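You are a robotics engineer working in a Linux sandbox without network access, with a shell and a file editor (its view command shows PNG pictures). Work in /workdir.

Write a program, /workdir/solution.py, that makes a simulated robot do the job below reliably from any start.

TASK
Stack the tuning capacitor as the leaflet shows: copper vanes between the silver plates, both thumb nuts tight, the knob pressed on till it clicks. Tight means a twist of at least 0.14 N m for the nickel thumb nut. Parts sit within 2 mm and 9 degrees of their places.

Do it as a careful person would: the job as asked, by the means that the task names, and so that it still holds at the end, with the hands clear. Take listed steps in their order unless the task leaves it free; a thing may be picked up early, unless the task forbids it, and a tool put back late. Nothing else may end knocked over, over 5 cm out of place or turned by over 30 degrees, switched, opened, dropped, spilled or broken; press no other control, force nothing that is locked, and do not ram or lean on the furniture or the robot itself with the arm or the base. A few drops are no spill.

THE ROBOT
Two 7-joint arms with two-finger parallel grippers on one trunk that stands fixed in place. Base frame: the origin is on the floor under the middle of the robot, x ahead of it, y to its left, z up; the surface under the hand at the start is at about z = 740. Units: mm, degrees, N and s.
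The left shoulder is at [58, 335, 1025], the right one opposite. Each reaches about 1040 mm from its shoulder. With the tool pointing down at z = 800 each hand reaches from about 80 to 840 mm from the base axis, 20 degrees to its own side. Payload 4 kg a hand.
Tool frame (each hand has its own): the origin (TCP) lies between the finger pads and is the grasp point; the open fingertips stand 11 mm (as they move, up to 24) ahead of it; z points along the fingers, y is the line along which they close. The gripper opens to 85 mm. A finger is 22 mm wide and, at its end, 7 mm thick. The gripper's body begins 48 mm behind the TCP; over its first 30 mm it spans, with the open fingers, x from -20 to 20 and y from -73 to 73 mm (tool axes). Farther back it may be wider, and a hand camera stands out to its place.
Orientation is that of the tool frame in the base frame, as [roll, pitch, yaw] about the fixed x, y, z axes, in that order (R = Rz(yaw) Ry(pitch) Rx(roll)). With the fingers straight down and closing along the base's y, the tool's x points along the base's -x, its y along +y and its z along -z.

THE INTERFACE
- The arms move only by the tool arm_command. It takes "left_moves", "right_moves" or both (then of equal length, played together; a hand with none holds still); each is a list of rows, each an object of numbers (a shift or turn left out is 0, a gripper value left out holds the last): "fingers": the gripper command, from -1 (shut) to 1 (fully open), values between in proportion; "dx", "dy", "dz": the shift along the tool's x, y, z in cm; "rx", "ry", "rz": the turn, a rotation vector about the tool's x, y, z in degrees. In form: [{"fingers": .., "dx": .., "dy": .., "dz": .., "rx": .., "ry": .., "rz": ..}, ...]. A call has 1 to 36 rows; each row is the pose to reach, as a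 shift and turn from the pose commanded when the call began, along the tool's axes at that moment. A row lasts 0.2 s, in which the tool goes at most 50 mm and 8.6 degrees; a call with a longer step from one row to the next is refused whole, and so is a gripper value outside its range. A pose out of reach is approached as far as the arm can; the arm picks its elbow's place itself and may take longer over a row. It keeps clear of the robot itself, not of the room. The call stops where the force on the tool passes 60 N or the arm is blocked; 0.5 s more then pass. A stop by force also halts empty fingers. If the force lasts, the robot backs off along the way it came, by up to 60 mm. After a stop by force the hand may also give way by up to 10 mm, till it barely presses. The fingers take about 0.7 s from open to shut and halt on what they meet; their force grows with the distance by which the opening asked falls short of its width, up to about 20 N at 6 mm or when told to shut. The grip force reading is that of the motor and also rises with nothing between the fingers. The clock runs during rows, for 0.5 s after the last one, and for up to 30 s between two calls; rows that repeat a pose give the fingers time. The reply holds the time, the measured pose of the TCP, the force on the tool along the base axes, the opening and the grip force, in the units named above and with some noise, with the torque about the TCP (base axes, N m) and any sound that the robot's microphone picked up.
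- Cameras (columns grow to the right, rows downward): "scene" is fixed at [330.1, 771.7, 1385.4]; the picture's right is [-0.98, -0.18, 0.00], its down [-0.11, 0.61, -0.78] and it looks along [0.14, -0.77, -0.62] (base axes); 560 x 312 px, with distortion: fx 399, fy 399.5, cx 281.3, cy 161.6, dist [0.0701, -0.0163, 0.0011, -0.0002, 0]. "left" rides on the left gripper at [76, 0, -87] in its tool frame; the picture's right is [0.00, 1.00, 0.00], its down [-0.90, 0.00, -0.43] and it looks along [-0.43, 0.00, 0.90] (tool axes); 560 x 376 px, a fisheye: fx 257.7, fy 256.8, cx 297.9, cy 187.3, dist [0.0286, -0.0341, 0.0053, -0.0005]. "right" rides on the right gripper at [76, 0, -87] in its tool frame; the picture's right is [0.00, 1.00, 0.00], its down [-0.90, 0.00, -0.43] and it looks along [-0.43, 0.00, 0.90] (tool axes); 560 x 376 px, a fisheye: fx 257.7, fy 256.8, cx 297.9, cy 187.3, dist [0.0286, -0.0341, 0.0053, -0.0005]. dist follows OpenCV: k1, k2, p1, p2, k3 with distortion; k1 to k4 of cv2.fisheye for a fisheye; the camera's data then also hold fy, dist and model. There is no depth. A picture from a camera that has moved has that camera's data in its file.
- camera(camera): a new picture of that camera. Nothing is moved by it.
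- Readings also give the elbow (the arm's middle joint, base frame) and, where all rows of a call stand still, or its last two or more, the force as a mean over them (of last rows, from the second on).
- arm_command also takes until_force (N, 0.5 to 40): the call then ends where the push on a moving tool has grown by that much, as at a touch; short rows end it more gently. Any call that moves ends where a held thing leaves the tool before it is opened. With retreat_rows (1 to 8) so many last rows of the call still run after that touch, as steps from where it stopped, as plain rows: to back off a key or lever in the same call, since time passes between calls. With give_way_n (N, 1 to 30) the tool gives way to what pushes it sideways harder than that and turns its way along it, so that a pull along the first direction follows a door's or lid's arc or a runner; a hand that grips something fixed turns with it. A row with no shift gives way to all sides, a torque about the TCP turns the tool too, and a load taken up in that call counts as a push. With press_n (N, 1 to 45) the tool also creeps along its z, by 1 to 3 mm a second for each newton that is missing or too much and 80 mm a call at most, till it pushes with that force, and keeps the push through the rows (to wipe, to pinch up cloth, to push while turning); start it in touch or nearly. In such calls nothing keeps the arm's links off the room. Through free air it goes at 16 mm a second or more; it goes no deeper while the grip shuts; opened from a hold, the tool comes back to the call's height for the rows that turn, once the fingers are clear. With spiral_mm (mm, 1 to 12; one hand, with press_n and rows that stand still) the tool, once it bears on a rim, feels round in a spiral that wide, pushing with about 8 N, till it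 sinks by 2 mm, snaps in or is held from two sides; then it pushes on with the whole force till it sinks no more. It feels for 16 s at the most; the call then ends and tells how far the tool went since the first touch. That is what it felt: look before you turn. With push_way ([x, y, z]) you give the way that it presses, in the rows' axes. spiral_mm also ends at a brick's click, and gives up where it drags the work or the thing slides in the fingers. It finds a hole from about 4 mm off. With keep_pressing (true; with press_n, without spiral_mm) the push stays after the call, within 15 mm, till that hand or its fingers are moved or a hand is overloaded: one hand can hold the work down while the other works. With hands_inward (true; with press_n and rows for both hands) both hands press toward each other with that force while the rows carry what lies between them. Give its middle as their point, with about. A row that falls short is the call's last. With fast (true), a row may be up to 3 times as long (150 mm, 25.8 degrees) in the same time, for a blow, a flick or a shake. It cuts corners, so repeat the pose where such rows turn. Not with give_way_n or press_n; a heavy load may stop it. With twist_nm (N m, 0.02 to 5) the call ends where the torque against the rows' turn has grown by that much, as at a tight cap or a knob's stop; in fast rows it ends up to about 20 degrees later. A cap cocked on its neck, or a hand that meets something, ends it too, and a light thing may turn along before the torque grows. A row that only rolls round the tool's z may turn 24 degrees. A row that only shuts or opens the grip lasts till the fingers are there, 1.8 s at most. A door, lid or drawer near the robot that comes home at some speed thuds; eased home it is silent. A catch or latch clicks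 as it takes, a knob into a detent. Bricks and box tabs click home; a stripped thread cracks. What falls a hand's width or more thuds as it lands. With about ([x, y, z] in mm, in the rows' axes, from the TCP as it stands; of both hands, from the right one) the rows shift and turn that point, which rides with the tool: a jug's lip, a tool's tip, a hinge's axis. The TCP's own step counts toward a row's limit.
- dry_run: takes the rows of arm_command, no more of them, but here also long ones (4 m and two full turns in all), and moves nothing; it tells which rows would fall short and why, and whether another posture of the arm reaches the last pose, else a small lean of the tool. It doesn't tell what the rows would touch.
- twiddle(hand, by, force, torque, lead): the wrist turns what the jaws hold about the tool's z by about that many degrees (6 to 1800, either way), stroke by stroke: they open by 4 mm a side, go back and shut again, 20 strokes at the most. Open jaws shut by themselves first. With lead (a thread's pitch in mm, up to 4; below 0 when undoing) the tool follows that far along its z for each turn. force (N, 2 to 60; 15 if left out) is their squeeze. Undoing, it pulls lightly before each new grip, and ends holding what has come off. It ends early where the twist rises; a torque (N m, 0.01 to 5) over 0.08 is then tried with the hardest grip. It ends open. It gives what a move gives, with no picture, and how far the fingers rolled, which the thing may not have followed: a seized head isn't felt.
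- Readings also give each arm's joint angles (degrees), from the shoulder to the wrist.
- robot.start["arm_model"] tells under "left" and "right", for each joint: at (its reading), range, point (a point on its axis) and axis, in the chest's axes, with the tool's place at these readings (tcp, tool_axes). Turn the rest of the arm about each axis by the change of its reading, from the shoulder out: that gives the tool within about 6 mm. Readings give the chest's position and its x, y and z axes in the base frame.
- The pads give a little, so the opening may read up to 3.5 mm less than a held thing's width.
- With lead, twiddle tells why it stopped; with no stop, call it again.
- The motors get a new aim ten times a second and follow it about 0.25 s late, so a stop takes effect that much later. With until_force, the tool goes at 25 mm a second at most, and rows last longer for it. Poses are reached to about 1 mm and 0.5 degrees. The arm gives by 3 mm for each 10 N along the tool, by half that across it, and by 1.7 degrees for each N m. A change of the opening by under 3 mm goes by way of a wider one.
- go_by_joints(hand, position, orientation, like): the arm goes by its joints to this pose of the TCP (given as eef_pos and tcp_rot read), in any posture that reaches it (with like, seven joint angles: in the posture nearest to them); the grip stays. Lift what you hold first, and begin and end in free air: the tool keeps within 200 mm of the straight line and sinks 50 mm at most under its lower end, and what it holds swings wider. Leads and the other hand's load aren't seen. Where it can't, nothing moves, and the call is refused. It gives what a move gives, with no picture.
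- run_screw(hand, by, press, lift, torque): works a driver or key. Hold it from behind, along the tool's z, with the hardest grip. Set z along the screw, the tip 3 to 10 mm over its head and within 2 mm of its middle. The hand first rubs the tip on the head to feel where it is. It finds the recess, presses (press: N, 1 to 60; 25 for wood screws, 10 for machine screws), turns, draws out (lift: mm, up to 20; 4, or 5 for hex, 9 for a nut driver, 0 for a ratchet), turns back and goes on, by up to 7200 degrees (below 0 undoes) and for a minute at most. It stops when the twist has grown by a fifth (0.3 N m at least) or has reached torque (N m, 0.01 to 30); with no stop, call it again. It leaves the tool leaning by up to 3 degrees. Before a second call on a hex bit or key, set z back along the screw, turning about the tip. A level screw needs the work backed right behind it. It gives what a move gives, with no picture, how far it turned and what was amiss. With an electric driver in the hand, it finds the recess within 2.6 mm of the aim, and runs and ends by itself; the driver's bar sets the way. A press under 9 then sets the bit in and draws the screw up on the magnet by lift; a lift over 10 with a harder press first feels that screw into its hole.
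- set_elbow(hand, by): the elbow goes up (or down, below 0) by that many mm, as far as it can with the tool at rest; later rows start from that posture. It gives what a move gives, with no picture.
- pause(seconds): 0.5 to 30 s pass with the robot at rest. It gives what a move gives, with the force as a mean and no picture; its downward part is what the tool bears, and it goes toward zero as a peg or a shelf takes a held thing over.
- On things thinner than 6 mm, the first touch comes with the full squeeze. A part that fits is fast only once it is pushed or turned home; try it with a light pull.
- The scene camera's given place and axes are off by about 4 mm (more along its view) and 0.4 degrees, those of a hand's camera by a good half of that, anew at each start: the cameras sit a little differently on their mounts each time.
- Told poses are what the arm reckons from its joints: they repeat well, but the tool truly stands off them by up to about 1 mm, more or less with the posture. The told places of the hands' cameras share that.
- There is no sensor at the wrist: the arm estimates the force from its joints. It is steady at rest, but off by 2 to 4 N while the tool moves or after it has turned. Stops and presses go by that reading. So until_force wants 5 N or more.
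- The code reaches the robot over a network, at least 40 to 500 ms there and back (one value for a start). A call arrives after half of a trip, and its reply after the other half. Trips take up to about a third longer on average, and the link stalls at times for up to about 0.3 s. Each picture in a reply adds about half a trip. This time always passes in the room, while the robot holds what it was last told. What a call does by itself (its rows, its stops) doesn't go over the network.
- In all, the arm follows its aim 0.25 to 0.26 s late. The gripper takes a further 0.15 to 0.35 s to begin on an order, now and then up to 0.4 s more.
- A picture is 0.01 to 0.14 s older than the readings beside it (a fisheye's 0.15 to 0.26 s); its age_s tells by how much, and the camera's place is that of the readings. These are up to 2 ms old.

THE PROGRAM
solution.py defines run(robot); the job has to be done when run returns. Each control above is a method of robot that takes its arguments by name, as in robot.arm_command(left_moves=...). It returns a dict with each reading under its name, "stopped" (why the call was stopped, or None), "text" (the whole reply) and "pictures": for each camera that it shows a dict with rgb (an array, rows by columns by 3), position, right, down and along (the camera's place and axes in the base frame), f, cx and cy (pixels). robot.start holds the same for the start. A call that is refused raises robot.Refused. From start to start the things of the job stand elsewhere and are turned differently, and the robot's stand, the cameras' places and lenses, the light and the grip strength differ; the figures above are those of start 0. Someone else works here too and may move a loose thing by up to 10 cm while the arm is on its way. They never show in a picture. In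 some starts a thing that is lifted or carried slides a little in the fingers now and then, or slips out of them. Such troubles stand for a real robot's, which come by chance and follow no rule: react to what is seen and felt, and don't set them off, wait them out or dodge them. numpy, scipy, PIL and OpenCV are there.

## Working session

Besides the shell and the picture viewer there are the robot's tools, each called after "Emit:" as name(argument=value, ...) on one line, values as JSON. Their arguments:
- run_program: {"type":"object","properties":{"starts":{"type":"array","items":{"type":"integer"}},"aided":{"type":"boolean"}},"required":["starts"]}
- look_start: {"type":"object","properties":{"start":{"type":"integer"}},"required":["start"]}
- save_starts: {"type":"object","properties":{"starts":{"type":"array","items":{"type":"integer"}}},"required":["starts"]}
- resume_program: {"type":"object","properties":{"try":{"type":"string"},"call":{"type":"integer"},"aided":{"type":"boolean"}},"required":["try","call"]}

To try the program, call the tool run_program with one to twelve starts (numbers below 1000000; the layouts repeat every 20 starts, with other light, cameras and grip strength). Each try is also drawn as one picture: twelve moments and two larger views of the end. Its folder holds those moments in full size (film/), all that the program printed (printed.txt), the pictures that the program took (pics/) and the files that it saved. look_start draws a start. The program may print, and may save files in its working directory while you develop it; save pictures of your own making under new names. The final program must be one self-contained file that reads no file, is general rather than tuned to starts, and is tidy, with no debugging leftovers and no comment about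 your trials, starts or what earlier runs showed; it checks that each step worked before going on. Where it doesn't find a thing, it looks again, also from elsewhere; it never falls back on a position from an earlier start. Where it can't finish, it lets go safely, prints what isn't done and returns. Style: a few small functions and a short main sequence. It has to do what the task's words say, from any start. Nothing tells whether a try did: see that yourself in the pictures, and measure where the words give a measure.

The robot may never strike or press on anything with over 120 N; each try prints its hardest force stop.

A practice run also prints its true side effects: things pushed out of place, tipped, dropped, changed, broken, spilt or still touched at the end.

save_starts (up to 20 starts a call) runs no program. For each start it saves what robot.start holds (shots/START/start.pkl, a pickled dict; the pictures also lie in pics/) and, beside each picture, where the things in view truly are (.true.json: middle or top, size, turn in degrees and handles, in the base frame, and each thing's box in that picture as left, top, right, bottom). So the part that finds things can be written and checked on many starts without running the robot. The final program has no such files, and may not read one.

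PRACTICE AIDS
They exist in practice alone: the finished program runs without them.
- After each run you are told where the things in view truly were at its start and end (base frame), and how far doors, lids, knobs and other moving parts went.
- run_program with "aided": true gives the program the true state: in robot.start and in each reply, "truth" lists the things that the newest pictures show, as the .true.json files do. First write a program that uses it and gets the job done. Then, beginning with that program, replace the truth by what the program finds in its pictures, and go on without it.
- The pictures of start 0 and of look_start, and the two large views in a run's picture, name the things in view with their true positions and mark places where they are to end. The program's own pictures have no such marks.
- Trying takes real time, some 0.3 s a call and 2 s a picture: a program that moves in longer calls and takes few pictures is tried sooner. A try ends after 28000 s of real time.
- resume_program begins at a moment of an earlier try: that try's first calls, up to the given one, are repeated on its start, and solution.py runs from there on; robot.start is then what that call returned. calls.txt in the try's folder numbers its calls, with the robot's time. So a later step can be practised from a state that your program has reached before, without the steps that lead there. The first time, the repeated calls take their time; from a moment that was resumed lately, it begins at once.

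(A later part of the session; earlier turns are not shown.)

```bash
cd /workdir && sed -n 1,240p src/job.py
```

```text
# ---------------------------------------------------------------- the work

Held = namedtuple('Held', 'kind pose width origin')
TWIST, SQUEEZE, THREAD_START = 0.16, 28.0, 5.5


def lookout(arm, spot, height):
    """A tool pose whose camera looks down on a spot, or on the nearest place that the arm can."""
    for share in np.linspace(0, 1, 21):
        T = pose([0, 0, height], downward(180, -15))
        T[:2, 3] = (1 - share) * np.array(spot) + share * np.array([520, 100]) - carry(T, [76, 0, -87])[:2]
        if arm.posture(T) is not None:
            return T


def camera_over(T):
    """The tool pose that brings the camera to where the fingers were."""
    return at_height(T @ pose([-76, 0, 0]), T[2, 3])


class Job:
    def __init__(self, robot):
        self.robot = robot
        self.arms = [Arm(robot, 'left'), Arm(robot, 'right')]
        self.arm = self.held = self.frame = None
        self.threaded = False
        self.todo, self.stack, self.parts, self.rests, self.failed, self.surveys = list(leaflet()), [], [], [], [], 0

    # -- moving

    def use(self, arm):
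        """Park the other arm."""
        if arm is not self.arm:
            self.arms.sort(key=lambda other: other is not arm)
            self.withdraw(self.arms[1])
            self.arm = arm

    def rise(self, arm):
        if arm.aim[2, 3] < TRAVEL - 5:
            arm.move(raised(arm.aim, 10), step=5)
            arm.move(at_height(arm.aim, TRAVEL))

    def withdraw(self, arm):
        self.rise(arm)
        arm.travel(arm.park)

    def check_hold(self):
        if self.held and self.arm.width < self.held.width - 3:
            kind, self.held = self.held.kind, None
            raise Mishap(f'the {kind.name} slipped out of the fingers')

    def go_above(self, T):
        self.rise(self.arm)
        self.check_hold()
        try:
            self.arm.travel(at_height(T, max(TRAVEL, T[2, 3])))
        except Mishap:
            self.failed.append(T)
            raise
        self.check_hold()

    def look_from(self, T):
        self.arm.move(T, rest=2)
        self.check_hold()
        return self.arm.look()

    def view_at(self, T):
        self.go_above(T)
        return self.look_from(self.arm.aim)

    # -- looking

    def frame_edges(self):
        """The frame's edges, with those of its uppermost plate or vane, or else of its collars."""
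        flat = [kind.edges + np.r_[seat[:3, 3], np.zeros(8)] for kind, seat in self.stack if not kind.round]
        return np.vstack([FRAME.edges, flat[-1] if flat else COLLAR_EDGES])

    def calibrate(self):
        """Find how the hand camera sits on its mount, from views of the frame from all round."""
        arm = self.arm
        away = np.degrees(np.arctan2(*(self.frame[:2, 3] - arm.shoulder[:2])[::-1]))
        poses = [pose([*self.frame[:2, 3], TRAVEL], downward(away + heading)) for heading in (45, 135, 225, 315)]
        poses = [T for T in poses if arm.posture(T) is not None]
        if len(poses) > 2:
            views = [self.view_at(T) for T in poses] + [self.look_from(camera_over(poses[-1]))]
            F, share = fit(self.frame_edges(), views, self.frame, [5, 5, 0.05, 0, 0, 3],
                           mount_spread=[3, 3, 3, 0.3, 0.3, 0.3], reaches=(10, 8, 6, 5, 4, 3, 3, 2, 1.5, 1.5))
            log('calibrate', arm.side, twist(F), round(share, 2), twist(inv(views[0].told) @ views[0].camera))  # dev
            if share < 0.4:
                raise Mishap('the frame is not where it was')
            self.frame, arm.mount, arm.calibrated = F, inv(views[0].told) @ views[0].camera, True

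    def survey(self):
        """Find the mat, the frame and the loose parts, each time from other places."""
        self.use(next(arm for arm in self.arms if arm.side == 'left'))
        arm, aside = self.arm, 40 * circle(1, n=5)[2 * self.surveys % 5] * (self.surveys > 0)
        self.surveys += 1
        self.rise(arm)
        arm.fingers(85)
        mat = find_mat([self.view_at(lookout(arm, (520, 80) + 2 * aside, 1060))])
        if mat is None:
            raise Mishap('the mat was not found')
        spots = ((-100, 190), (-100, 0), (-100, -190), (120, -190), (120, 0), (120, 190))
        views = [self.view_at(lookout(arm, carry(mat, [*spot, 0])[:2] + aside, 930)) for spot in spots]
        self.frame = find_frame(views, mat, self.frame_edges())
        if self.frame is None:
            raise Mishap('the frame was not found')
        if not arm.calibrated:
            self.calibrate()
        for view in views:
            view.camera = view.told @ arm.mount
        mat = fit(MAT_EDGES, views, mat, [6, 6, 0, 0, 0, 2], reaches=(10, 8) + WIDE)[0]
        self.parts = find_parts(views, mat, self.frame, Counter(step.kind for step in self.todo))
        self.rests = self.rests or [P for kind, P in self.parts if kind is PLATE and abs(P[2, 3] - RAIL) < 0.1]
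        self.relief = Relief(views, mat, self.things(), self.rests, self.failed)

    def things(self):
        return [Part(FRAME, self.frame), *[Part(kind, self.frame @ seat) for kind, seat in self.stack], *self.parts]

    def refit_frame(self, views):
        F, share = fit(FRAME.edges, views, self.frame, [3, 3, 1, 0, 0, 2])
        if share < 0.7:
            guesses = [self.frame @ pose([x, y, 0]) for x, y in product((0, -7, 7), repeat=2)]
            F, share = best_of([(F, share)] + [fit(FRAME.edges, views, T, [3, 3, 1, 0, 0, 3], reaches=WIDE) for T in guesses])
        log('  frame', twist(inv(self.frame) @ F), round(share, 2))  # dev
        if share < 0.45:
            raise Mishap('the frame is not where it was')
        self.frame = F

    def look_on_frame(self, kind, seat, poses):
        """Look from some tool poses for a part on its rods or shaft, on its seat or above: its pose, or None."""
        views = [self.look_from(T) for T in poses]
        self.refit_frame(views)
        guesses = [self.frame @ at_height(seat, z) for z in np.arange(seat[2, 3], tip_under(kind), 3)]
        fits = [fit(kind.edges, views, T, spread(kind, 0.5, 3)) for T in guesses]
        P, share = best_of((P, share) for P, share in fits if P[2, 3] > guesses[0][2, 3] - 4)
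        log('  on frame', P is not None and twist(inv(self.frame @ seat) @ P), round(share, 2))  # dev
        return P if share > (0.42 if self.threaded else 0.56) else None

    def find_on_frame(self, kind, seat):
        """Hover over a seat with the handier arm and look for a part there."""
        spot = [*(self.frame @ seat)[:2, 3], TRAVEL - 10]
        choices = [(arm, pose(spot, downward(heading))) for arm in self.arms for heading in ALL_ROUND]
        arm, T = min(choices, key=lambda choice: strain(*choice) + 0.4 * (choice[0] is not self.arm))
        self.ready(arm)
        self.go_above(T)
        arm.fingers(50)
        return self.look_on_frame(kind, seat, (camera_over(T), T))

    def seated(self, kind, seat):
        """Look whether the part that was just let go lies on its seat."""
        P = self.look_on_frame(kind, seat, (self.arm.aim, camera_over(self.arm.aim)))
        return P is not None and P[2, 3] < (self.frame @ seat)[2, 3] + 3.5

    # -- handling

    def ready(self, arm):
        if arm is None:
            raise Mishap('a part lies where the fingers cannot take it')
        self.use(arm)
        if not arm.calibrated:
            self.calibrate()

    def inspect(self, kind, guesses, grip):
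        """Look from above at a part that should lie at one of some poses: the part as it is, and the views."""
        self.arm.fingers(85)
        views = [self.view_at(guesses[-1] @ grip)]
        seen, share = examine(SPACER if kind is LYING else kind, views, guesses)
        if abs(seen.pose[2, 3] - guesses[-1][2, 3]) > 0.5:
            views.append(self.look_from(camera_over(self.arm.aim)))
            seen, share = examine(kind, views, guesses)
        log('  inspect', seen.kind.name, seen.kind is LYING, twist(inv(guesses[-1]) @ seen.pose), round(share, 2))  # dev
        if share < 0.55:
            raise Mishap(f'the {kind.name} is not where it was')
        return seen, views

    def slide(self, P):
        """Slide a plate that lies too flat to be lifted toward the mat's edge: the plate as it lies then.

        The fingers shut on it lightly and by stages; a firm grip would ride up over it.
        """
        way = way_to_edge(self.arms, self.relief, P)
        plan = plan_slide(self.arms, self.relief, way)
        self.ready(plan.arm)
        arm, T = self.arm, way[0] @ plan.grip
        self.go_above(T)
        arm.fingers(plan.width + PLAY)
        arm.feel(raised(T, 14), 5, 10)
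        arm.feel(raised(T, -8), 1.5, 5)
        log('  slide', twist(P), '>', twist(way[-1]), describe(plan, way[0]), 'touch', round(arm.tool[2, 3] - T[2, 3], 1))  # dev
        if arm.tool[2, 3] > T[2, 3] + 2.5:
            self.failed.append(T)
            raise Mishap('the fingers met something by the silver plate')
        arm.fingers(plan.width + 1.8)
        arm.fingers(plan.width - 1.4)
        arm.move(raised(arm.aim, -1.2))
        for here, there in zip(way, way[1:]):
            arm.move(there @ inv(here) @ arm.aim, step=5, until_force=15)
            if arm.stopped:
                break
        self.release()
        return self.inspect(PLATE, way, plan.grip)[0]

    def pick(self, part, plan, views):
        """Go down to a part, look again from close by and shut the fingers on it."""
        arm, (kind, P) = self.arm, part
        T = P @ plan.grip

        def require(condition, trouble):
            if not condition:
                self.failed.append(T)
                raise Mishap(trouble)

        self.go_above(T)
        arm.fingers(plan.width + PLAY)
        arm.feel(raised(T, 25), 5, 10)
        require(not arm.stopped, f'the hand met something on its way to the {kind.name}')
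        P, share = confirm(part, views + [self.look_from(arm.aim)])
        log('  near', twist(inv(part.pose) @ P), round(share, 2))  # dev
        require(share > 0.4, f'the {kind.name} is not where it was')
        T = P @ plan.grip
        arm.feel(raised(T, 14), 5, 10)
        arm.feel(T, 2, 6)
        require(arm.tool[2, 3] < T[2, 3] + 2.5, f'the fingers met something by the {kind.name}')
        if arm.stopped:
            arm.move(raised(arm.aim, 1))
        arm.fingers(0)
        require(abs(arm.width - plan.width) < 4.5, f'the fingers did not take the {kind.name}')
        H, share = fit(kind.edges, [arm.look()], inv(arm.tool) @ P, spread(kind, 2, 0.1), held=True)
        log('  held', twist(inv(P) @ arm.tool @ H), round(share, 2), 'width', arm.width, arm.squeeze)  # dev
        self.held = Held(kind, H, arm.width, arm.tool)

    def release(self):
        self.arm.fingers(self.arm.width + PLAY + 1)
        self.held = None
        self.rise(self.arm)

    def set_down(self, T):
```

```bash
cd /workdir && sed -n 240,460p src/job.py; cat build.py x_drop.py s1.py
```

```text
    def set_down(self, T):
        """Put the held part down, the tool ending at a pose or where the part touches."""
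        arm = self.arm
        if np.abs(twist(inv(arm.aim) @ T)).max() < 25:
            arm.move(raised(arm.aim, 12), step=4)
        else:
            self.go_above(T)
        arm.feel(raised(T, 12), 5, 10)
        self.check_hold()
        arm.feel(raised(T, -1), 2, 5)
        self.release()

    def settle(self, T):
        """Come to rest at a pose more exactly than a single move does."""
        for _ in range(4):
            self.arm.move(T, rest=1)
            if np.hypot(*(self.arm.tool[:2, 3] - T[:2, 3])) < 0.45:
                break
            self.arm.move(raised(T, 1.5))

    def refit_held(self, views):
        """See how the part sits in the fingers now; it may have slid down and swung between the pads."""
        kind, H = self.held.kind, self.held.pose
        same = fit(kind.edges, views, H, [0.3, 0.3, 0.1, 0, 0, 0 if kind.round else 0.5], held=True)[0]
        share = fit(kind.edges, views[-1:], same, spread(kind, 0.1), held=True)[1]
        pads = inv(H) @ pose([0, 0, fingertips(self.held.width) - 5])
        slid, better = best_of(fit(kind.edges, views[-1:], H @ pose([0, 0, -down]), [0.4, 0.2, 2, 0.3, 8, 0 if kind.round else 1],
                                   held=True, about=pads, reaches=WIDE) for down in (0, 2.5, 5))
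        log('  same', twist(inv(H) @ same), round(share, 2), 'slid', twist(inv(H) @ slid), round(better, 2))  # dev
        moved = np.linalg.norm((same - H)[:3, 3]) > 0.6 or better > share + 0.1
        likely = (inv(H) @ slid)[2, 3] < 1 or better > share + 0.25
        self.held = self.held._replace(pose=slid if moved and likely else same)

    def thread(self, seat):
        """Bring the held part over its rods or shaft and a little way on to them."""
        arm, kind = self.arm, self.held.kind

        def tool(above_tip):
            return self.frame @ at_height(seat, tip_under(kind) + above_tip) @ inv(self.held.pose)

        hover = 20 + 0.3 * kind.radius
        self.go_above(tool(hover + 10))
        for attempt in range(3):
            views = [self.look_from(T) for T in (camera_over(tool(hover)), tool(hover))]
            self.refit_frame(views)
            self.refit_held(views)
            arm.move(tool(8))
            self.settle(tool(2.5))
            arm.move(tool(-8), step=0.8, until_force=8 if attempt else 6)
            if attempt == 2 and arm.tool[2, 3] > tool(-5)[2, 3]:
                log('  SPIRAL at', arm.tool[2, 3] - tool(0)[2, 3])  # dev
                arm.move(raised(arm.aim, 1))
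                arm.move(arm.aim, rest=2, press_n=6, spiral_mm=2, push_way=(-arm.aim[2, :3]).tolist())
            self.check_hold()
            off = arm.tool[:3, 3] - tool(0)[:3, 3]
            if off[2] < -5 and np.hypot(*off[:2]) < 3:
                self.held, self.threaded = self.held._replace(origin=None), True
                return
            log('  BLOCKED at', off); arm.look()  # dev
            arm.move(at_height(arm.aim, tool(hover)[2, 3]), step=5)
        raise Mishap(f'the {kind.name} does not go on')

    def lower(self, seat, drop):
        """Let the held part down its rods or shaft and let go; the knob is pressed home."""
        arm, T = self.arm, self.frame @ seat @ inv(self.held.pose)
        if self.held.kind is KNOB:
            arm.clicked = False
            arm.move(raised(T, -4.5), step=0.8, until_force=12)
        elif arm.tool[2, 3] > T[2, 3] + drop + 0.7:
            arm.feel(raised(T, drop + 0.7), 3, 8)
        log('  down', round(arm.tool[2, 3] - T[2, 3], 1), round(drop, 1), arm.stopped and 'STOPPED' or '', arm.clicked or '')  # dev
        self.release()

    def run_down(self):
        """Turn a nut down its rod for some turns: whether the twist rose."""
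        with suppress(Mishap):
            self.arm.call(self.robot.twiddle, hand=self.arm.side, by=900, force=12, torque=TWIST, lead=1.0)
        log('  twiddle', self.arm.reply['text'].split('\n')[-2:])  # dev
        return bool(self.arm.stopped)

    def slips_round(self):
        """Turn a nut with a firm grip: whether it stands so fast that the pads ride over its corners.

        That takes about 0.011 N m for each newton of squeeze.
        """
        arm = self.arm
        arm.move(turned(arm.aim, -40))
        arm.fingers(0)
        if abs(arm.width - 21.5) > 2:
            raise Mishap('the fingers did not take the thumb nut')
        if arm.squeeze > SQUEEZE:
            arm.fingers(arm.width - 1.5 - 6 * SQUEEZE / arm.squeeze)
        widths = [arm.width]
        while len(widths) < 14 and widths[-1] < min(widths) + 0.55:
            arm.move(turned(arm.aim, 6))
            widths.append(arm.width)
        log('  slips', widths, arm.squeeze)  # dev
        return widths[-1] >= min(widths) + 0.55

    def tighten(self, seat):
        """Run a nut down its rod till the twist rises, then on till the fingers can turn it no farther."""
        snug = False
        for _ in range(8):
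            P = self.find_on_frame(NUT, seat)
            if P is None:
                raise Mishap('the thumb nut is not on its rod')
            arm, T = self.arm, pose(P[:3, 3] + (4 + fingertips(22)) * UP, self.arm.aim[:3, :3])
            arm.fingers(22 + PLAY + 2)
            self.settle(raised(T, 12))
            arm.feel(T, 3, 8)
            tight = snug and self.slips_round()
            snug = not snug and (self.run_down() or P[2, 3] < (self.frame @ seat)[2, 3] + 1.5)
            self.release()
            if tight:
                return
        raise Mishap('the thumb nut does not come tight')

    def fetch(self, part, seat):
        """Take up a part so that it can go on its seat, moving it first if need be: its plan."""
        self.parts = [other for other in self.parts if other is not part]
        for _ in range(12 if part.kind is PLATE else 4):
            self.relief.stand(self.things(), part.pose)
            plan = plan_for(self.arms, self.relief, part, self.frame @ seat)[0]
            if part.kind is PLATE and plan.cost > 6:
                part = self.slide(part.pose)
                continue
            self.ready(plan.arm)
            part, views = self.inspect(part.kind, [part.pose], plan.grip)
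            plan, final = plan_for(self.arms, self.relief, part, self.frame @ seat)
            log('  plan', final, describe(plan, part.pose))  # dev
            if plan.arm is self.arm:
                self.pick(part, plan, views)
                if final:
                    return plan
                self.set_down(plan.goal @ plan.grip)
                part = laid(part.kind, plan.goal)
        raise Mishap(f'the {part.kind.name} cannot be taken well')

    def push_down(self, part, seat):
        """Take hold of a part that has stuck on its rods or shaft and bring it down."""
        self.relief.stand(self.things(), part.pose)
        seat = turned(seat, yaw_of(inv(self.frame) @ part.pose) if part.kind.round else 0)
        plan = best_plan(self.relief, part.pose, holds(self.arms, self.relief, part), [self.frame @ seat], np.inf)
        self.ready(plan.arm)
        self.pick(part, plan, [])
        self.held = self.held._replace(origin=None)
        self.lower(seat, plan.drop)

    def place(self, kind, seat, attempt):
        """Put a part on its seat, or finish that where an earlier attempt left it on the frame."""
        loose = sorted((part for part in self.parts if part.kind.name == kind.name),
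                       key=lambda part: (kind is PLATE and part.pose[2, 3] < RAIL - 2, np.linalg.norm((part.pose - self.frame)[:2, 3])))
        rest = raised(seat, THREAD_START) if kind is NUT else seat
        one_short = len(loose) < sum(step.kind is kind for step in self.todo)
        P = self.find_on_frame(kind, seat) if attempt and (self.threaded or one_short) else None
        if P is None and (not loose or (self.threaded and one_short)):
            raise Mishap(f'a {kind.name} is missing')
        if P is None:
            plan = self.fetch(loose[attempt % len(loose)], rest)
            rest = turned(rest, yaw_of(inv(self.frame) @ plan.goal) if kind.round else 0)
            self.thread(rest)
            self.lower(rest, plan.drop)
        elif P[2, 3] > (self.frame @ rest)[2, 3] + 3 or (kind is KNOB and not self.clicked()):
            self.push_down(Part(kind, P), rest)
        elif kind is not NUT:
            return
        if kind is NUT:
            self.tighten(seat)
        if not self.seated(kind, seat) or (kind is KNOB and not self.clicked()):
            raise Mishap(f'the {kind.name} is not on its seat')

    def clicked(self):
        return any(arm.clicked for arm in self.arms)

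    def let_go(self):
        """Put back what is held, and lift the hand."""
        if self.held and self.held.origin is not None:
            self.rise(self.arm)
            self.set_down(self.held.origin)
        elif self.held or (self.arm and self.arm.aim[2, 3] < TRAVEL - 15):
            self.release()

    def do_next(self):
        """Do the leaflet's next step, looking round anew after each mishap: whether it is done."""
        (kind, seat), self.threaded = self.todo[0], False
        for attempt in range(10):
            log('STEP', len(self.stack), kind.name, attempt, self.arms[0].reply['t'])  # dev
            try:
                if attempt or not self.surveys:
                    self.let_go()
                    self.survey()
                self.place(kind, seat, attempt)
                self.stack.append(self.todo.pop(0))
                return True
            except (Mishap, self.robot.Refused) as trouble:
                log('MISHAP', trouble, self.arms[0].reply['t'])  # dev
                print(f'Step {len(self.stack) + 1}: {trouble}')
            for arm in self.arms:
                arm.calibrated &= attempt != 2
        return False

    def finish(self):
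        """Let go and take both hands clear."""
        for action in (self.let_go, self.let_go, *[partial(self.withdraw, arm) for arm in self.arms]):
            with suppress(Mishap, self.robot.Refused):
                action()


def run(robot):
    job = Job(robot)
    while job.todo and job.do_next():
        pass
    job.finish()
    print('Not done: ' + ', '.join(step.kind.name for step in job.todo) if job.todo else 'The capacitor is stacked.')
import sys
s=''.join(open(f'src/{n}.py').read() for n in 'core vis parts chart plan job'.split())
if 'final' in sys.argv:
    s=''.join(l for l in s.splitlines(True) if not l.rstrip().endswith('# dev'))
else:
    s+=open('src/dbg.py').read()
    for extra in sys.argv[1:]: s+='\n'+open(extra).read()
open('solution.py','w').write(s); compile(s,'solution.py','exec'); print(len(s.splitlines()),'lines')
_go, _dropped = Job.go_above, set()
def _go_above(self, T):
    """Dev: let go of the part once on the way, to practise the recovery."""
    step = len(self.stack)
    if self.held and step in DROPS and step not in _dropped and np.linalg.norm(T[:2, 3] - self.frame[:2, 3]) < 80:
        _dropped.add(step)
        rng = np.random.default_rng(int(self.robot.start['right_eef_pos'][0] * 10) + step + int(self.robot.start['pictures']['left']['f'] * 100))
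        self.rise(self.arm)
        A = self.arm.aim.copy()
        A[:2, 3] += rng.uniform(0.1, 0.6) * (T[:2, 3] - A[:2, 3])
        self.arm.move(A @ nudge(np.r_[0, 0, 0, 0, rng.uniform(-15, 15), rng.uniform(-30, 30)]))
        log('DROP', step, self.held.kind.name, self.arm.tool[:3, 3])
        self.arm.fingers(self.arm.width + 12)
        self.arm.fingers(0)
    _go(self, T)
Job.go_above = _go_above
DROPS = (0, 2, 3, 4, 5, 8, 11, 12, 15, 16, 18)
import sys
from dev import *
def trace(a): pass
def log(*a): print(*a)
for f in 'core vis parts chart'.split(): exec(open('src/'+f+'.py').read())
# s1.py run start cols zoom n n n  -> v/s.png
run,st,cols=sys.argv[1],sys.argv[2],int(sys.argv[3]); z=float(sys.argv[4]); ims=[]
for n in sys.argv[5:]:
    v=load(View,f'runs/{int(run):03d}_start{st}/v{int(n):03d}.pkl'); im=bgr(v.rgb)
    if z>1:
        c=v.project(carry(v.tool,[[0,0,25]]))[0]; w,h=280/z*1.4,188/z*1.6
        M=np.array([[z,0,-(c[0]-w/2*1.0)*z],[0,z,-(c[1]-h/2)*z]]); im=cv2.warpAffine(im,M,(int(w*z),int(h*z)),flags=cv2.INTER_CUBIC)
    else: im=cv2.resize(im,None,fx=z,fy=z,interpolation=cv2.INTER_AREA)
    ims.append(label(im,n))
sheet(ims,cols,'v/s.png')
```

```bash
cd /workdir && cat lg.py; cat dev.py; python lg.py 27 71 | tail -90 | cut -c1-170
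```

```text
import sys,re
# lg.py run start [first last]: compact log
L=open(f'runs/{int(sys.argv[1]):03d}_start{sys.argv[2]}/log.txt').read().split('\n')
a,b=(int(sys.argv[3]),int(sys.argv[4])) if len(sys.argv)>3 else (0,99); st=0; out=''
for l in L:
    if l.startswith('STEP'): st=int(l.split()[1])
    if not a<=st<=b or (('found' in l or 'brassy' in l) and 'all' not in sys.argv): continue
    l=re.sub(r'-?\d+\.\d\d+',lambda m:f'{float(m.group()):.2f}' if abs(float(m.group()))<1 else f'{float(m.group()):.1f}',l)
    l=re.sub(r'-?\b0\.(?![0-9])','0',l); l=re.sub(r' +',' ',l).replace('[ ','[').replace(' ]',']').replace(' 0 0 0]',']').replace('0.','.') if 0 else re.sub(r' +',' ',l).replace('[ ','[').replace(' ]',']').replace(' 0 0 0]',']')
    l=re.sub(r"'chest axes.*?\]\]', ",'',l).replace('the twist at the wrist rose to the ','').replace('fingers ','')
    l=l.replace(' False','').replace('silver ','').replace('copper ','')
    out+=('\n' if not l.startswith(' ') else ' |')+l
print(out)
import pickle, numpy as np, cv2
np.set_printoptions(precision=2, suppress=True, linewidth=200)
def load(View, path, mount=None):
    lens, tool, cam, *w = pickle.load(open(path, 'rb'))
    v = View(lens, tool, w[0] if w else 85, np.eye(4))
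    v = View(lens, tool, v.width, np.linalg.inv(v.told) @ cam if mount is None else mount); v.used = cam
    return v
def bgr(im): return np.ascontiguousarray(np.clip(im, 0, 255).astype(np.uint8)[:, :, ::-1])
def sheet(ims, cols, name):
    h = max(i.shape[0] for i in ims); w = max(i.shape[1] for i in ims)
    ims = [cv2.copyMakeBorder(i, 0, h - i.shape[0] + 2, 0, w - i.shape[1] + 2, cv2.BORDER_CONSTANT) for i in ims]
    ims += [ims[0] * 0] * (-len(ims) % cols)
    cv2.imwrite(name, np.vstack([np.hstack(ims[i:i + cols]) for i in range(0, len(ims), cols)]))
def label(im, t):
    cv2.putText(im, str(t), (3, 13), 0, 0.45, (0, 0, 0), 3); cv2.putText(im, str(t), (3, 13), 0, 0.45, (0, 255, 255), 1); return im
def overlay(v, model, T, find_edges, carry, zoom=3, margin=12, reach=1.5, size=None, centre=None):
    pts, n, found, c, ok = find_edges(v, model, T, reach)
    px = v.project(carry(T, pts))
    if len(px) == 0: px = v.project(carry(T, model[:, :3])); found = px; c = np.zeros(len(px))
    lo = np.floor(px.min(0) - margin); hi = px.max(0) + margin
    if size: lo = np.floor(((lo + hi) / 2 if centre is None else centre) - np.array(size) / 2); hi = lo + size
    M = np.array([[zoom, 0, -lo[0] * zoom], [0, zoom, -lo[1] * zoom]], float)
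    im = cv2.warpAffine(bgr(v.rgb), M, tuple(((hi - lo) * zoom).astype(int)), flags=cv2.INTER_CUBIC)
    for p, f, k in zip(px, found, c):
        good = k > 7 and np.linalg.norm(p - f) < 0.9
        cv2.circle(im, tuple(np.round((p - lo) * zoom * 8).astype(int)), 8, (0, 255, 0) if good else (0, 0, 255), -1, cv2.LINE_AA, 3)
    return im

STEP 0 plate 0 0.0
frame [428.1 94.7 752.5 0 0 -179.9] 0.73
calibrate left [429.6 92.7 751. 0 0 179.9] 0.81 [1.0 -3.6 0.69 -0.27 0.17 0.04] | inspect plate [-0.56 0.51 0 0 0 -0.14] 1.0 | plan [457. 237. 760.] l c1.3 w36 ov6.1 at[2
STEP 1 spacer 0 204.1 | inspect spacer [0.3 0.03 0] 0.97 | plan True [511. 135. 751.] l c0.9 w13 ov9.0 at[0 0] h-165/l0>h-165/l0 drop0.0 v23 | near [-0.03 -0.16 0.08] 0.7
STEP 2 spacer 0 259.7 | inspect spacer [-0.12 -0.1 0] 0.97 | plan True [552. 138. 751.] l c0.9 w13 ov9.0 at[0 0] h120/l0>h120/l0 drop0.0 v30 | near [-0.03 0.02 -0.03] 0.6
STEP 3 vane 0 313.4 | inspect vane [-0.96 0.5 0 0 0 -0.11] 0.97 | plan True [390. -163. 751.] l c1.0 w19 ov8.9 at[0 0] h60/l0>h-120/l0 drop0.0 v37 | near [-0.06 -0.11 0.6
STEP 4 plate 0 370.3 | inspect plate [-0.87 0.28 0 0 0 -0.1] 1.0 | plan [387. 237. 760.] l c1.2 w36 ov8.0 at[2. -8.] h90/l0>h90/l0 drop0.0 v44 | near [-0.01 -0.14 0.34 0 
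STEP 5 spacer 0 475.8 | inspect spacer [-0.88 0.21 0] 0.95 | plan True [537. -42. 751.] l c0.8 w13 ov9.0 at[0 0] h105/l0>h105/l0 drop0.0 v54 | near [-0.11 -0.01 0] 0.69 |
STEP 6 spacer 0 526.2 | inspect spacer [-0.84 0.13 0] 0.97 | plan True [290. -16. 751.] l c0.8 w13 ov9.0 at[0 0] h165/l0>h165/l0 drop0.0 v61 | near [-0.08 -0.06 0.17] 0.9
STEP 7 vane 0 579.0 | inspect vane [-1.1 0.22 0 0 0 -0.57] 0.96 | plan True [478. -164. 751.] l c1.0 w19 ov8.9 at[0 0] h45/l0>h-135/l0 drop0.0 v68 | near [-0.08 -0.08 0.3
STEP 8 plate 0 638.7 | inspect plate [0.3 0.51 0 0 0 -0.26] 1.0 | plan [527. 236. 760.] l c1.1 w36 ov8.0 at[2. 8.] h90/l0>h90/l0 drop0.0 v75 | near [-0.08 -0.12 0.24 0 0 
STEP 9 spacer 0 735.0 | inspect spacer [-0.05 -0.19 0] 0.95 | plan True [622. 48. 740.] l c1.3 w13 ov7.1 at[0 0] h-0/l10>h30/l10 drop0.0 v85 | near [0.02 0.02 0.33] 0.95 
STEP 10 spacer 0 797.6 | inspect spacer [-0.22 -0.24 0] 0.94 | plan True [623. -36. 740.] l c1.3 w13 ov7.1 at[0 0] h-0/l10>h30/l10 drop0.0 v92 | near [-0.01 -0.05 0.04] 0
STEP 11 vane 0 848.3 | inspect vane [-2.0 0.61 0 0 0 -0.39] 0.97 | plan True [302. -163. 751.] l c1.0 w19 ov8.9 at[0 0] h75/l0>h-105/l0 drop0.0 v99 | near [-0.06 0.01 0.5
STEP 12 plate 0 904.4 | inspect plate [-0.63 0.5 0 0 0 -0.24] 1.0 | plan [317. 237. 760.] l c1.3 w36 ov8.0 at[2. -8.] h90/l0>h90/l0 drop0.0 v106 | near [-0.19 -0.35 0.07 
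STEP 13 spacer 0 1007.2 | inspect spacer [-0.78 0.7 0] 0.94 | plan True [265. -85. 751.] l c0.8 w13 ov9.0 at[0 0] h180/l0>h-180/l0 drop0.0 v116 | near [-0.26 -0.07 0.27] 
STEP 14 spacer 0 1060.5
calibrate right [428.9 93.0 750.8 0 0 179.9] 0.82 [2.9 0.67 -1.7 -0.2 0.36 0.06] | inspect spacer [-1.8 1.6 0] 0.97 | plan True [237. -163. 740.] r c1.2 w13 ov7.1 at[0 0]
STEP 15 top plate 0 1163.3 | inspect top plate [-1.3 0.08 0 0 0 -0.16] 0.93 | plan True [561. 41. 760.] r c0.8 w51 ov12.5 at[-15. 0] h90/l0>h-90/l0 drop0.0 v138 | near [-
STEP 16 thumb nut 0 1220.8 | inspect thumb nut [-1.5 0.78 0] 0.96 | plan True [355. -70. 751.] r c0.5 w22 ov11.0 at[0 0] h-135/l0>h-135/l0 drop0.0 v145 | near [-0.05 0 -0
MISHAP the thumb nut slipped out of the 1245.8
STEP 16 thumb nut 1 1245.8
frame [430.8 92.4 750.8 0 0 179.4] 0.66 | inspect thumb nut [-0.41 0.11 0] 0.95 | plan True [314. -73. 751.] l c0.5 w22 ov11.0 at[0 0] h90/l0>h89/l0 drop0.0 v155 | near [
STEP 17 thumb nut 0 1589.5 | inspect thumb nut [0.89 -0.14 0] 0.78 | plan True [329. -45. 751.] l c0.5 w22 ov11.0 at[0 0] h135/l0>h135/l0 drop0.0 v170 | near [-0.2 0.11 0
MISHAP the thumb nut is not where it was 1604.8
STEP 17 thumb nut 1 1604.8
frame [430.6 92.9 750.7 0 0 179.4] 0.66 | inspect thumb nut [0.15 -0.84 0] 0.79 | plan True [330. -45. 751.] l c0.5 w22 ov11.0 at[0 0] h165/l0>h164/l0 drop0.0 v179 | near
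MISHAP the thumb nut is not where it was 1659.8
STEP 17 thumb nut 2 1659.8
frame [430.6 92.0 751.4 0 0 -180.0] 0.69 | inspect thumb nut [-0.22 -0.56 0] 0.81 | plan True [329. -46. 751.] l c0.5 w22 ov11.0 at[0 0] h105/l0>h105/l0 drop0.0 v188 | ne
MISHAP the thumb nut is not where it was 1715.1
STEP 17 thumb nut 3 1715.1
frame [430.3 91.6 751.4 0 0 -179.9] 0.75
calibrate left [429.8 92.3 751. 0 0 179.7] 0.7 [0.95 -3.9 0.67 -0.39 0.15 0.35] | inspect thumb nut [1.1 -0.22 0] 0.79 | plan True [330. -44. 751.] l c0.6 w22 ov11.0 at[0
MISHAP the thumb nut is not where it was 1808.7
STEP 17 thumb nut 4 1808.7
frame [430.3 92.0 751.3 0 0 179.8] 0.79 | inspect thumb nut [-0.85 -0.38 0] 0.77 | plan True [328. -45. 751.] l c0.6 w22 ov11.0 at[0 0] h75/l0>h90/l0 drop0.0 v211 | near 
MISHAP the thumb nut is not where it was 1865.4
STEP 17 thumb nut 5 1865.4
frame [430.1 92.2 750.9 0 0 179.6] 0.64 | inspect thumb nut [0.54 0.83 0] 0.76 | plan True [330. -43. 751.] l c0.6 w22 ov11.0 at[0 0] h-135/l0>h-135/l0 drop0.0 v220 | nea
MISHAP the thumb nut is not where it was 1924.8
STEP 17 thumb nut 6 1924.8
frame [430.6 92.0 750.9 0 0 179.7] 0.78 | inspect thumb nut [-1.3 -0.7 0] 0.78 | plan True [328. -45. 751.] l c0.6 w22 ov11.0 at[0 0] h45/l0>h60/l0 drop0.0 v229 | near [0
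MISHAP the thumb nut is not where it was 1984.8
STEP 17 thumb nut 7 1984.8
frame [430.6 92.0 751.6 0 0 179.6] 0.7 | inspect thumb nut [-1.5 0.04 0] 0.82 | plan True [328. -45. 751.] l c0.6 w22 ov11.0 at[0 0] h15/l0>h45/l0 drop0.0 v238 | near [0.
MISHAP the thumb nut is not where it was 2048.0
STEP 17 thumb nut 8 2048.0
frame [430.3 92.1 751.2 0 0 179.9] 0.68 | inspect thumb nut [0.69 0.53 0] 0.78 | plan True [329. -44. 751.] l c0.6 w22 ov11.0 at[0 0] h-105/l0>h-120/l0 drop0.0 v247 | nea
MISHAP the thumb nut is not on its rod 2195.1
STEP 17 thumb nut 9 2195.1
frame [430.3 92.7 751.6 0 0 179.7] 0.79 | frame [0.63 -0.27 0 0 0 -0.05] 0.7 | on frame [0.38 -0.31 7.9] 0.41
MISHAP a thumb nut is missing 2241.6
```

```bash
cd /workdir && ls runs/027_start71 | head -20; ls runs/027_start71 | tail; grep -n "view\|STEP\|MISHAP" runs/027_start71/trace.txt | sed -n 180,260p | cut -c1-100 | tr '\n' ';'
```

```text
calls.txt
film
film.png
log.txt
pics
printed.txt
solution.py
trace.txt
v001.pkl
v002.pkl
v003.pkl
v004.pkl
v005.pkl
v006.pkl
v007.pkl
v008.pkl
v009.pkl
v010.pkl
v011.pkl
v012.pkl
v255.pkl
v256.pkl
v257.pkl
v258.pkl
v259.pkl
v260.pkl
v261.pkl
v262.pkl
v263.pkl
v264.pkl
933:      view 161;947:      view 162;949:      view 163;965:      view 164;967:      view 165;983:      view 166;985:      view 167;1007:      view 168;1009:      view 169;1012:STEP 17 thumb nut 0 1589.5;1016:      view 170;1023:      view 171;1025:MISHAP the thumb nut is not where it was 1604.8;1026:STEP 17 thumb nut 1 1604.8;1033:      view 172;1036:      view 173;1039:      view 174;1042:      view 175;1045:      view 176;1048:      view 177;1051:      view 178;1058:      view 179;1065:      view 180;1067:MISHAP the thumb nut is not where it was 1659.8;1068:STEP 17 thumb nut 2 1659.8;1075:      view 181;1078: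      view 182;1081:      view 183;1084:      view 184;1087:      view 185;1090:      view 186;1093:      view 187;1100:      view 188;1107:      view 189;1109:MISHAP the thumb nut is not where it was 1715.1;1110:STEP 17 thumb nut 3 1715.1;1117:      view 190;1120:      view 191;1123:      view 192;1126:      view 193;1129:      view 194;1132:      view 195;1135:      view 196;1139:      view 197;1142:      view 198;1145:      view 199;1148:      view 200;1150:      view 201;1157:      view 202;1164:      view 203;1166:MISHAP the thumb nut is not where it was 1808.7;1167:STEP 17 thumb nut 4 1808.7;1174:      view 204;1177:      view 205;1180:      view 206;1183:      view 207;1186:      view 208;1189:      view 209;1192:      view 210;1199:      view 211;1206:      view 212;1208:MISHAP the thumb nut is not where it was 1865.4;1209:STEP 17 thumb nut 5 1865.4;1216:      view 213;1219:      view 214;1222:      view 215;1225:      view 216;1228:      view 217;1231:      view 218;1234:      view 219;1241:      view 220;1248:      view 221;1250:MISHAP the thumb nut is not where it was 1924.8;1251:STEP 17 thumb nut 6 1924.8;1258:      view 222;1261:      view 223;1264:      view 224;1267:      view 225;1270:      view 226;1273:      view 227;1276:      view 228;
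```

```bash
cd /workdir && grep -n "view\|STEP\|MISHAP" runs/027_start71/trace.txt | tail -28 | cut -c1-60 | tr '\n' ';'; python s1.py 27 71 4 3 155 156 157 158 170 171 248 249 250 252 253 254
```

```text
1342:      view 240;1345:      view 241;1348:      view 242;1351:      view 243;1354:      view 244;1357:      view 245;1360:      view 246;1367:      view 247;1374:      view 248;1379:      view 249;1385:      view 250;1387:      view 251;1405:      view 252;1407:      view 253;1421:      view 254;1423:      view 255;1426:MISHAP the thumb nut is not on its rod 2195.1;1427:STEP 17 thumb nut 9 2195.1;1433:      view 256;1436:      view 257;1439:      view 258;1442:      view 259;1445:      view 260;1448:      view 261;1451:      view 262;1457:      view 263;1459:      view 264;1462:MISHAP a thumb nut is missing 2241.6;
```

View /workdir/v/s.png

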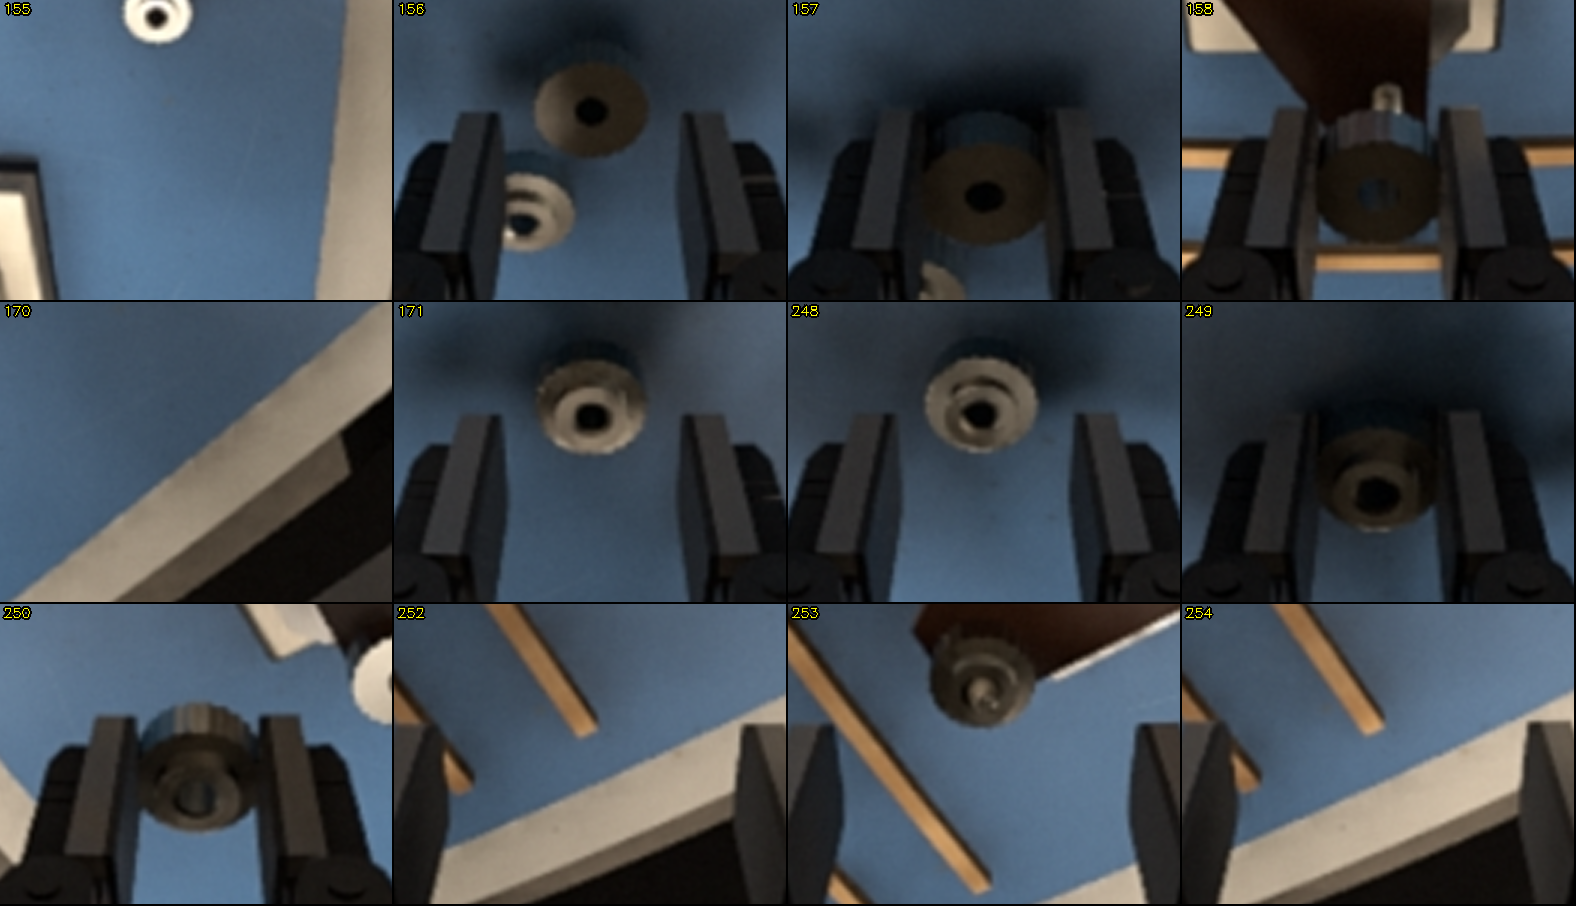

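```bash
cd /workdir && for d in runs/0*; do f=$d/log.txt; [ -f $f ] && grep -q DROP $f || { [ -f $f ] && awk -v d=$d '/^STEP/{s=$2} /slipped out/{print d, s, $0}' $f; }; done | cut -c6-100; for d in runs/0*; do f=$d/log.txt; [ -f $f ] && grep -c "^STEP 18" $f; done | grep -vc '^0'; python lg.py 27 75 3 12 | cut -c1-330 | tail -32 | head -20; grep -n "view\|STEP\|MISHAP" runs/027_start75/trace.txt | grep -A12 slipped | cut -c1-60 | tr '\n' ';'
```

```text
013_start0 7 MISHAP the copper vane slipped out of the fingers 519.1
018_start48 12 MISHAP the silver plate slipped out of the fingers 726.9
018_start52 4 MISHAP the silver plate slipped out of the fingers 312.7
027_start61 7 MISHAP the copper vane slipped out of the fingers 510.1
027_start66 7 MISHAP the copper vane slipped out of the fingers 620.0
027_start71 16 MISHAP the thumb nut slipped out of the fingers 1245.8
027_start75 3 MISHAP the copper vane slipped out of the fingers 285.3
23
STEP 6 spacer 0 505.6 | inspect spacer [-0.59 -0.69 0] 0.95 | plan True [238. 79. 740.] l c1.2 w13 ov7.1 at[0 0] h180/l10>h165/l10 drop0.0 v73 | near [-0.14 0.29 0.28] 0.97 | held [-0.32 0.3 0.01] 0.92 width 12.9 31.0 | frame [-0.02 -0.03 -0.17 0 0 0.05] 0.81 | same [0.25 0.02 -0.02] 1.0 slid [-0.05 0 -0.18 0 0.75 0] 1.0 | down 
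STEP 7 vane 0 554.7
MISHAP a vane is missing 554.7
STEP 7 vane 1 554.7
frame [456.4 35.1 751.2 0 0 0.08] 0.73 | frame [-0.01 -0.03 0.1 0 0 -0.04] 0.93 | on frame [-0.08 -0.53 -1.8 0 0 0.09] 0.39
MISHAP a vane is missing 598.8
STEP 7 vane 2 598.8
frame [456.8 35.2 751.5 0 0 -0.1] 0.82 | frame [-0.42 -0.28 0.08 0 0 0.13] 0.93 | on frame [0.15 -0.14 -2.2 0 0 -0.03] 0.41
MISHAP a vane is missing 644.5
STEP 7 vane 3 644.5
frame [457.1 34.8 752.6 0 0 0.04] 0.82
calibrate left [456.3 35.0 751. 0 0 0.15] 0.86 [0.24 -0.4 2.1 -0.25 0.15 0.12] | frame [0.27 0.36 -0.13] 0.94 | on frame [0.04 -0.15 -2.3 0 0 0.01] 0.39
MISHAP a vane is missing 729.7
STEP 7 vane 4 729.7
frame [456.7 35.1 751.3 0 0 0.11] 0.84 | frame [-0.18 0.16 -0.35 0 0 0.08] 0.94 | on frame [0.13 -0.03 -0.67 0 0 0.06] 0.34
MISHAP a vane is missing 776.5
STEP 7 vane 5 776.5
frame [456.5 35.2 751.1 0 0 0.05] 0.82 | frame [0.39 -0.11 -0.14 0 0 0.15] 0.93 | on frame [0.11 -0.47 -1.2 0 0 0.04] 0.39
MISHAP a vane is missing 823.0
STEP 7 vane 6 823.0
228:MISHAP the copper vane slipped out of the fingers 285.3;229:STEP 3 copper vane 1 285.3;233:      view 40;236:      view 41;239:      view 42;242:      view 43;245:      view 44;248:      view 45;251:      view 46;278:      view 47;280:      view 48;288:      view 49;295:      view 50;
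```

```bash
cd /workdir && python lg.py 27 75 3 3 all| cut -c1-2500 | tail -3 | tr '|' '\n' | grep -i "vane\|plan\|near\|held" | cut -c1-150; python s1.py 27 75 3 0.9 41 42 43 44 45 46; sed -n 215,229p runs/027_start75/trace.txt | cut -c1-140
```

```text
MISHAP the vane slipped out of the 285.3
STEP 3 vane 1 285.3
 found vane [310.5 -170.2 751. 0 0 0.18] 0.75 0.92 
 found vane [542.7 33.0 751. 0 0 -176.6] 0.55 0.3 
 found vane [395.2 -167.6 751. 0 0 -2.6] 0.53 0.77 
 found vane [237.9 79.5 740. 0 0 15.4] 0.47 0.38 
 found vane [235.3 -148.7 740. 0 0 7.7] 0.47 0.38 
 found vane [560.3 -148.0 749.6 16.5 8.0 1.5] 0.47 0.38 
 found vane [430.6 -205.4 754.8 -2.7 9.4 163.9] 0.46 0.56 
 found vane [371.3 316.0 751. 0 0 89.5] 0.44 0.4 
 inspect vane [-0.15 0.24 0 0 0 -0.27] 0.96 
 plan True [310. -170. 751.] l c0.8 w19 ov8.9 at[0 0] h90/l0>h90/l0 drop0.0 v49 
 near [-0.08 -0.07 0.42 0 0 0.18] 0.94 
 held [0.02 0.42 0 0 0 -0.2] 0.95 width 18.7 31.1 
      . 269.9 l [ 486.9 -170.2  905. ] w 85.0 F [-1.4 -0.9  2.3]  
      . 271.5 l [ 486.8 -170.2  905.1] w 27.7 F [-1.5 -0.9  2.3]  
      . 276.4 l [ 486.5 -169.8  803. ] w 27.3 F [ 0.6 -0.5 -0.2]  
      . 277.6 l [ 486.6 -170.   803.4] w 27.3 F [ 0.7 -0.5 -0.4]  
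      view 38
  near [-0.07 -0.03  0.4   0.    0.   -0.  ] 0.96
      . 279.1 l [ 486.6 -170.3  792.4] w 27.3 F [-0.3 -0.3  0.3]  
      . 281.3 l [ 486.7 -170.   778.5] w 27.3 F [ 0.2 -0.2 -0.7]  
      . 282.6 l [ 486.7 -170.1  778.9] w 18.7 F [ 0.1 -0.4 -0.3]  
      view 39
  held [ 0.82 -0.36  0.01  0.    0.    0.13] 0.92 width 18.7 30.7
      . 283.8 l [ 486.4 -169.7  788.4] w 18.7 F [-0.4 -0.2 -2. ]  
      . 285.3 l [ 486.1 -169.9  905.8] w 12.9 F [-0.3  0.  -1.4]  
MISHAP the copper vane slipped out of the fingers 285.3
STEP 3 copper vane 1 285.3
```

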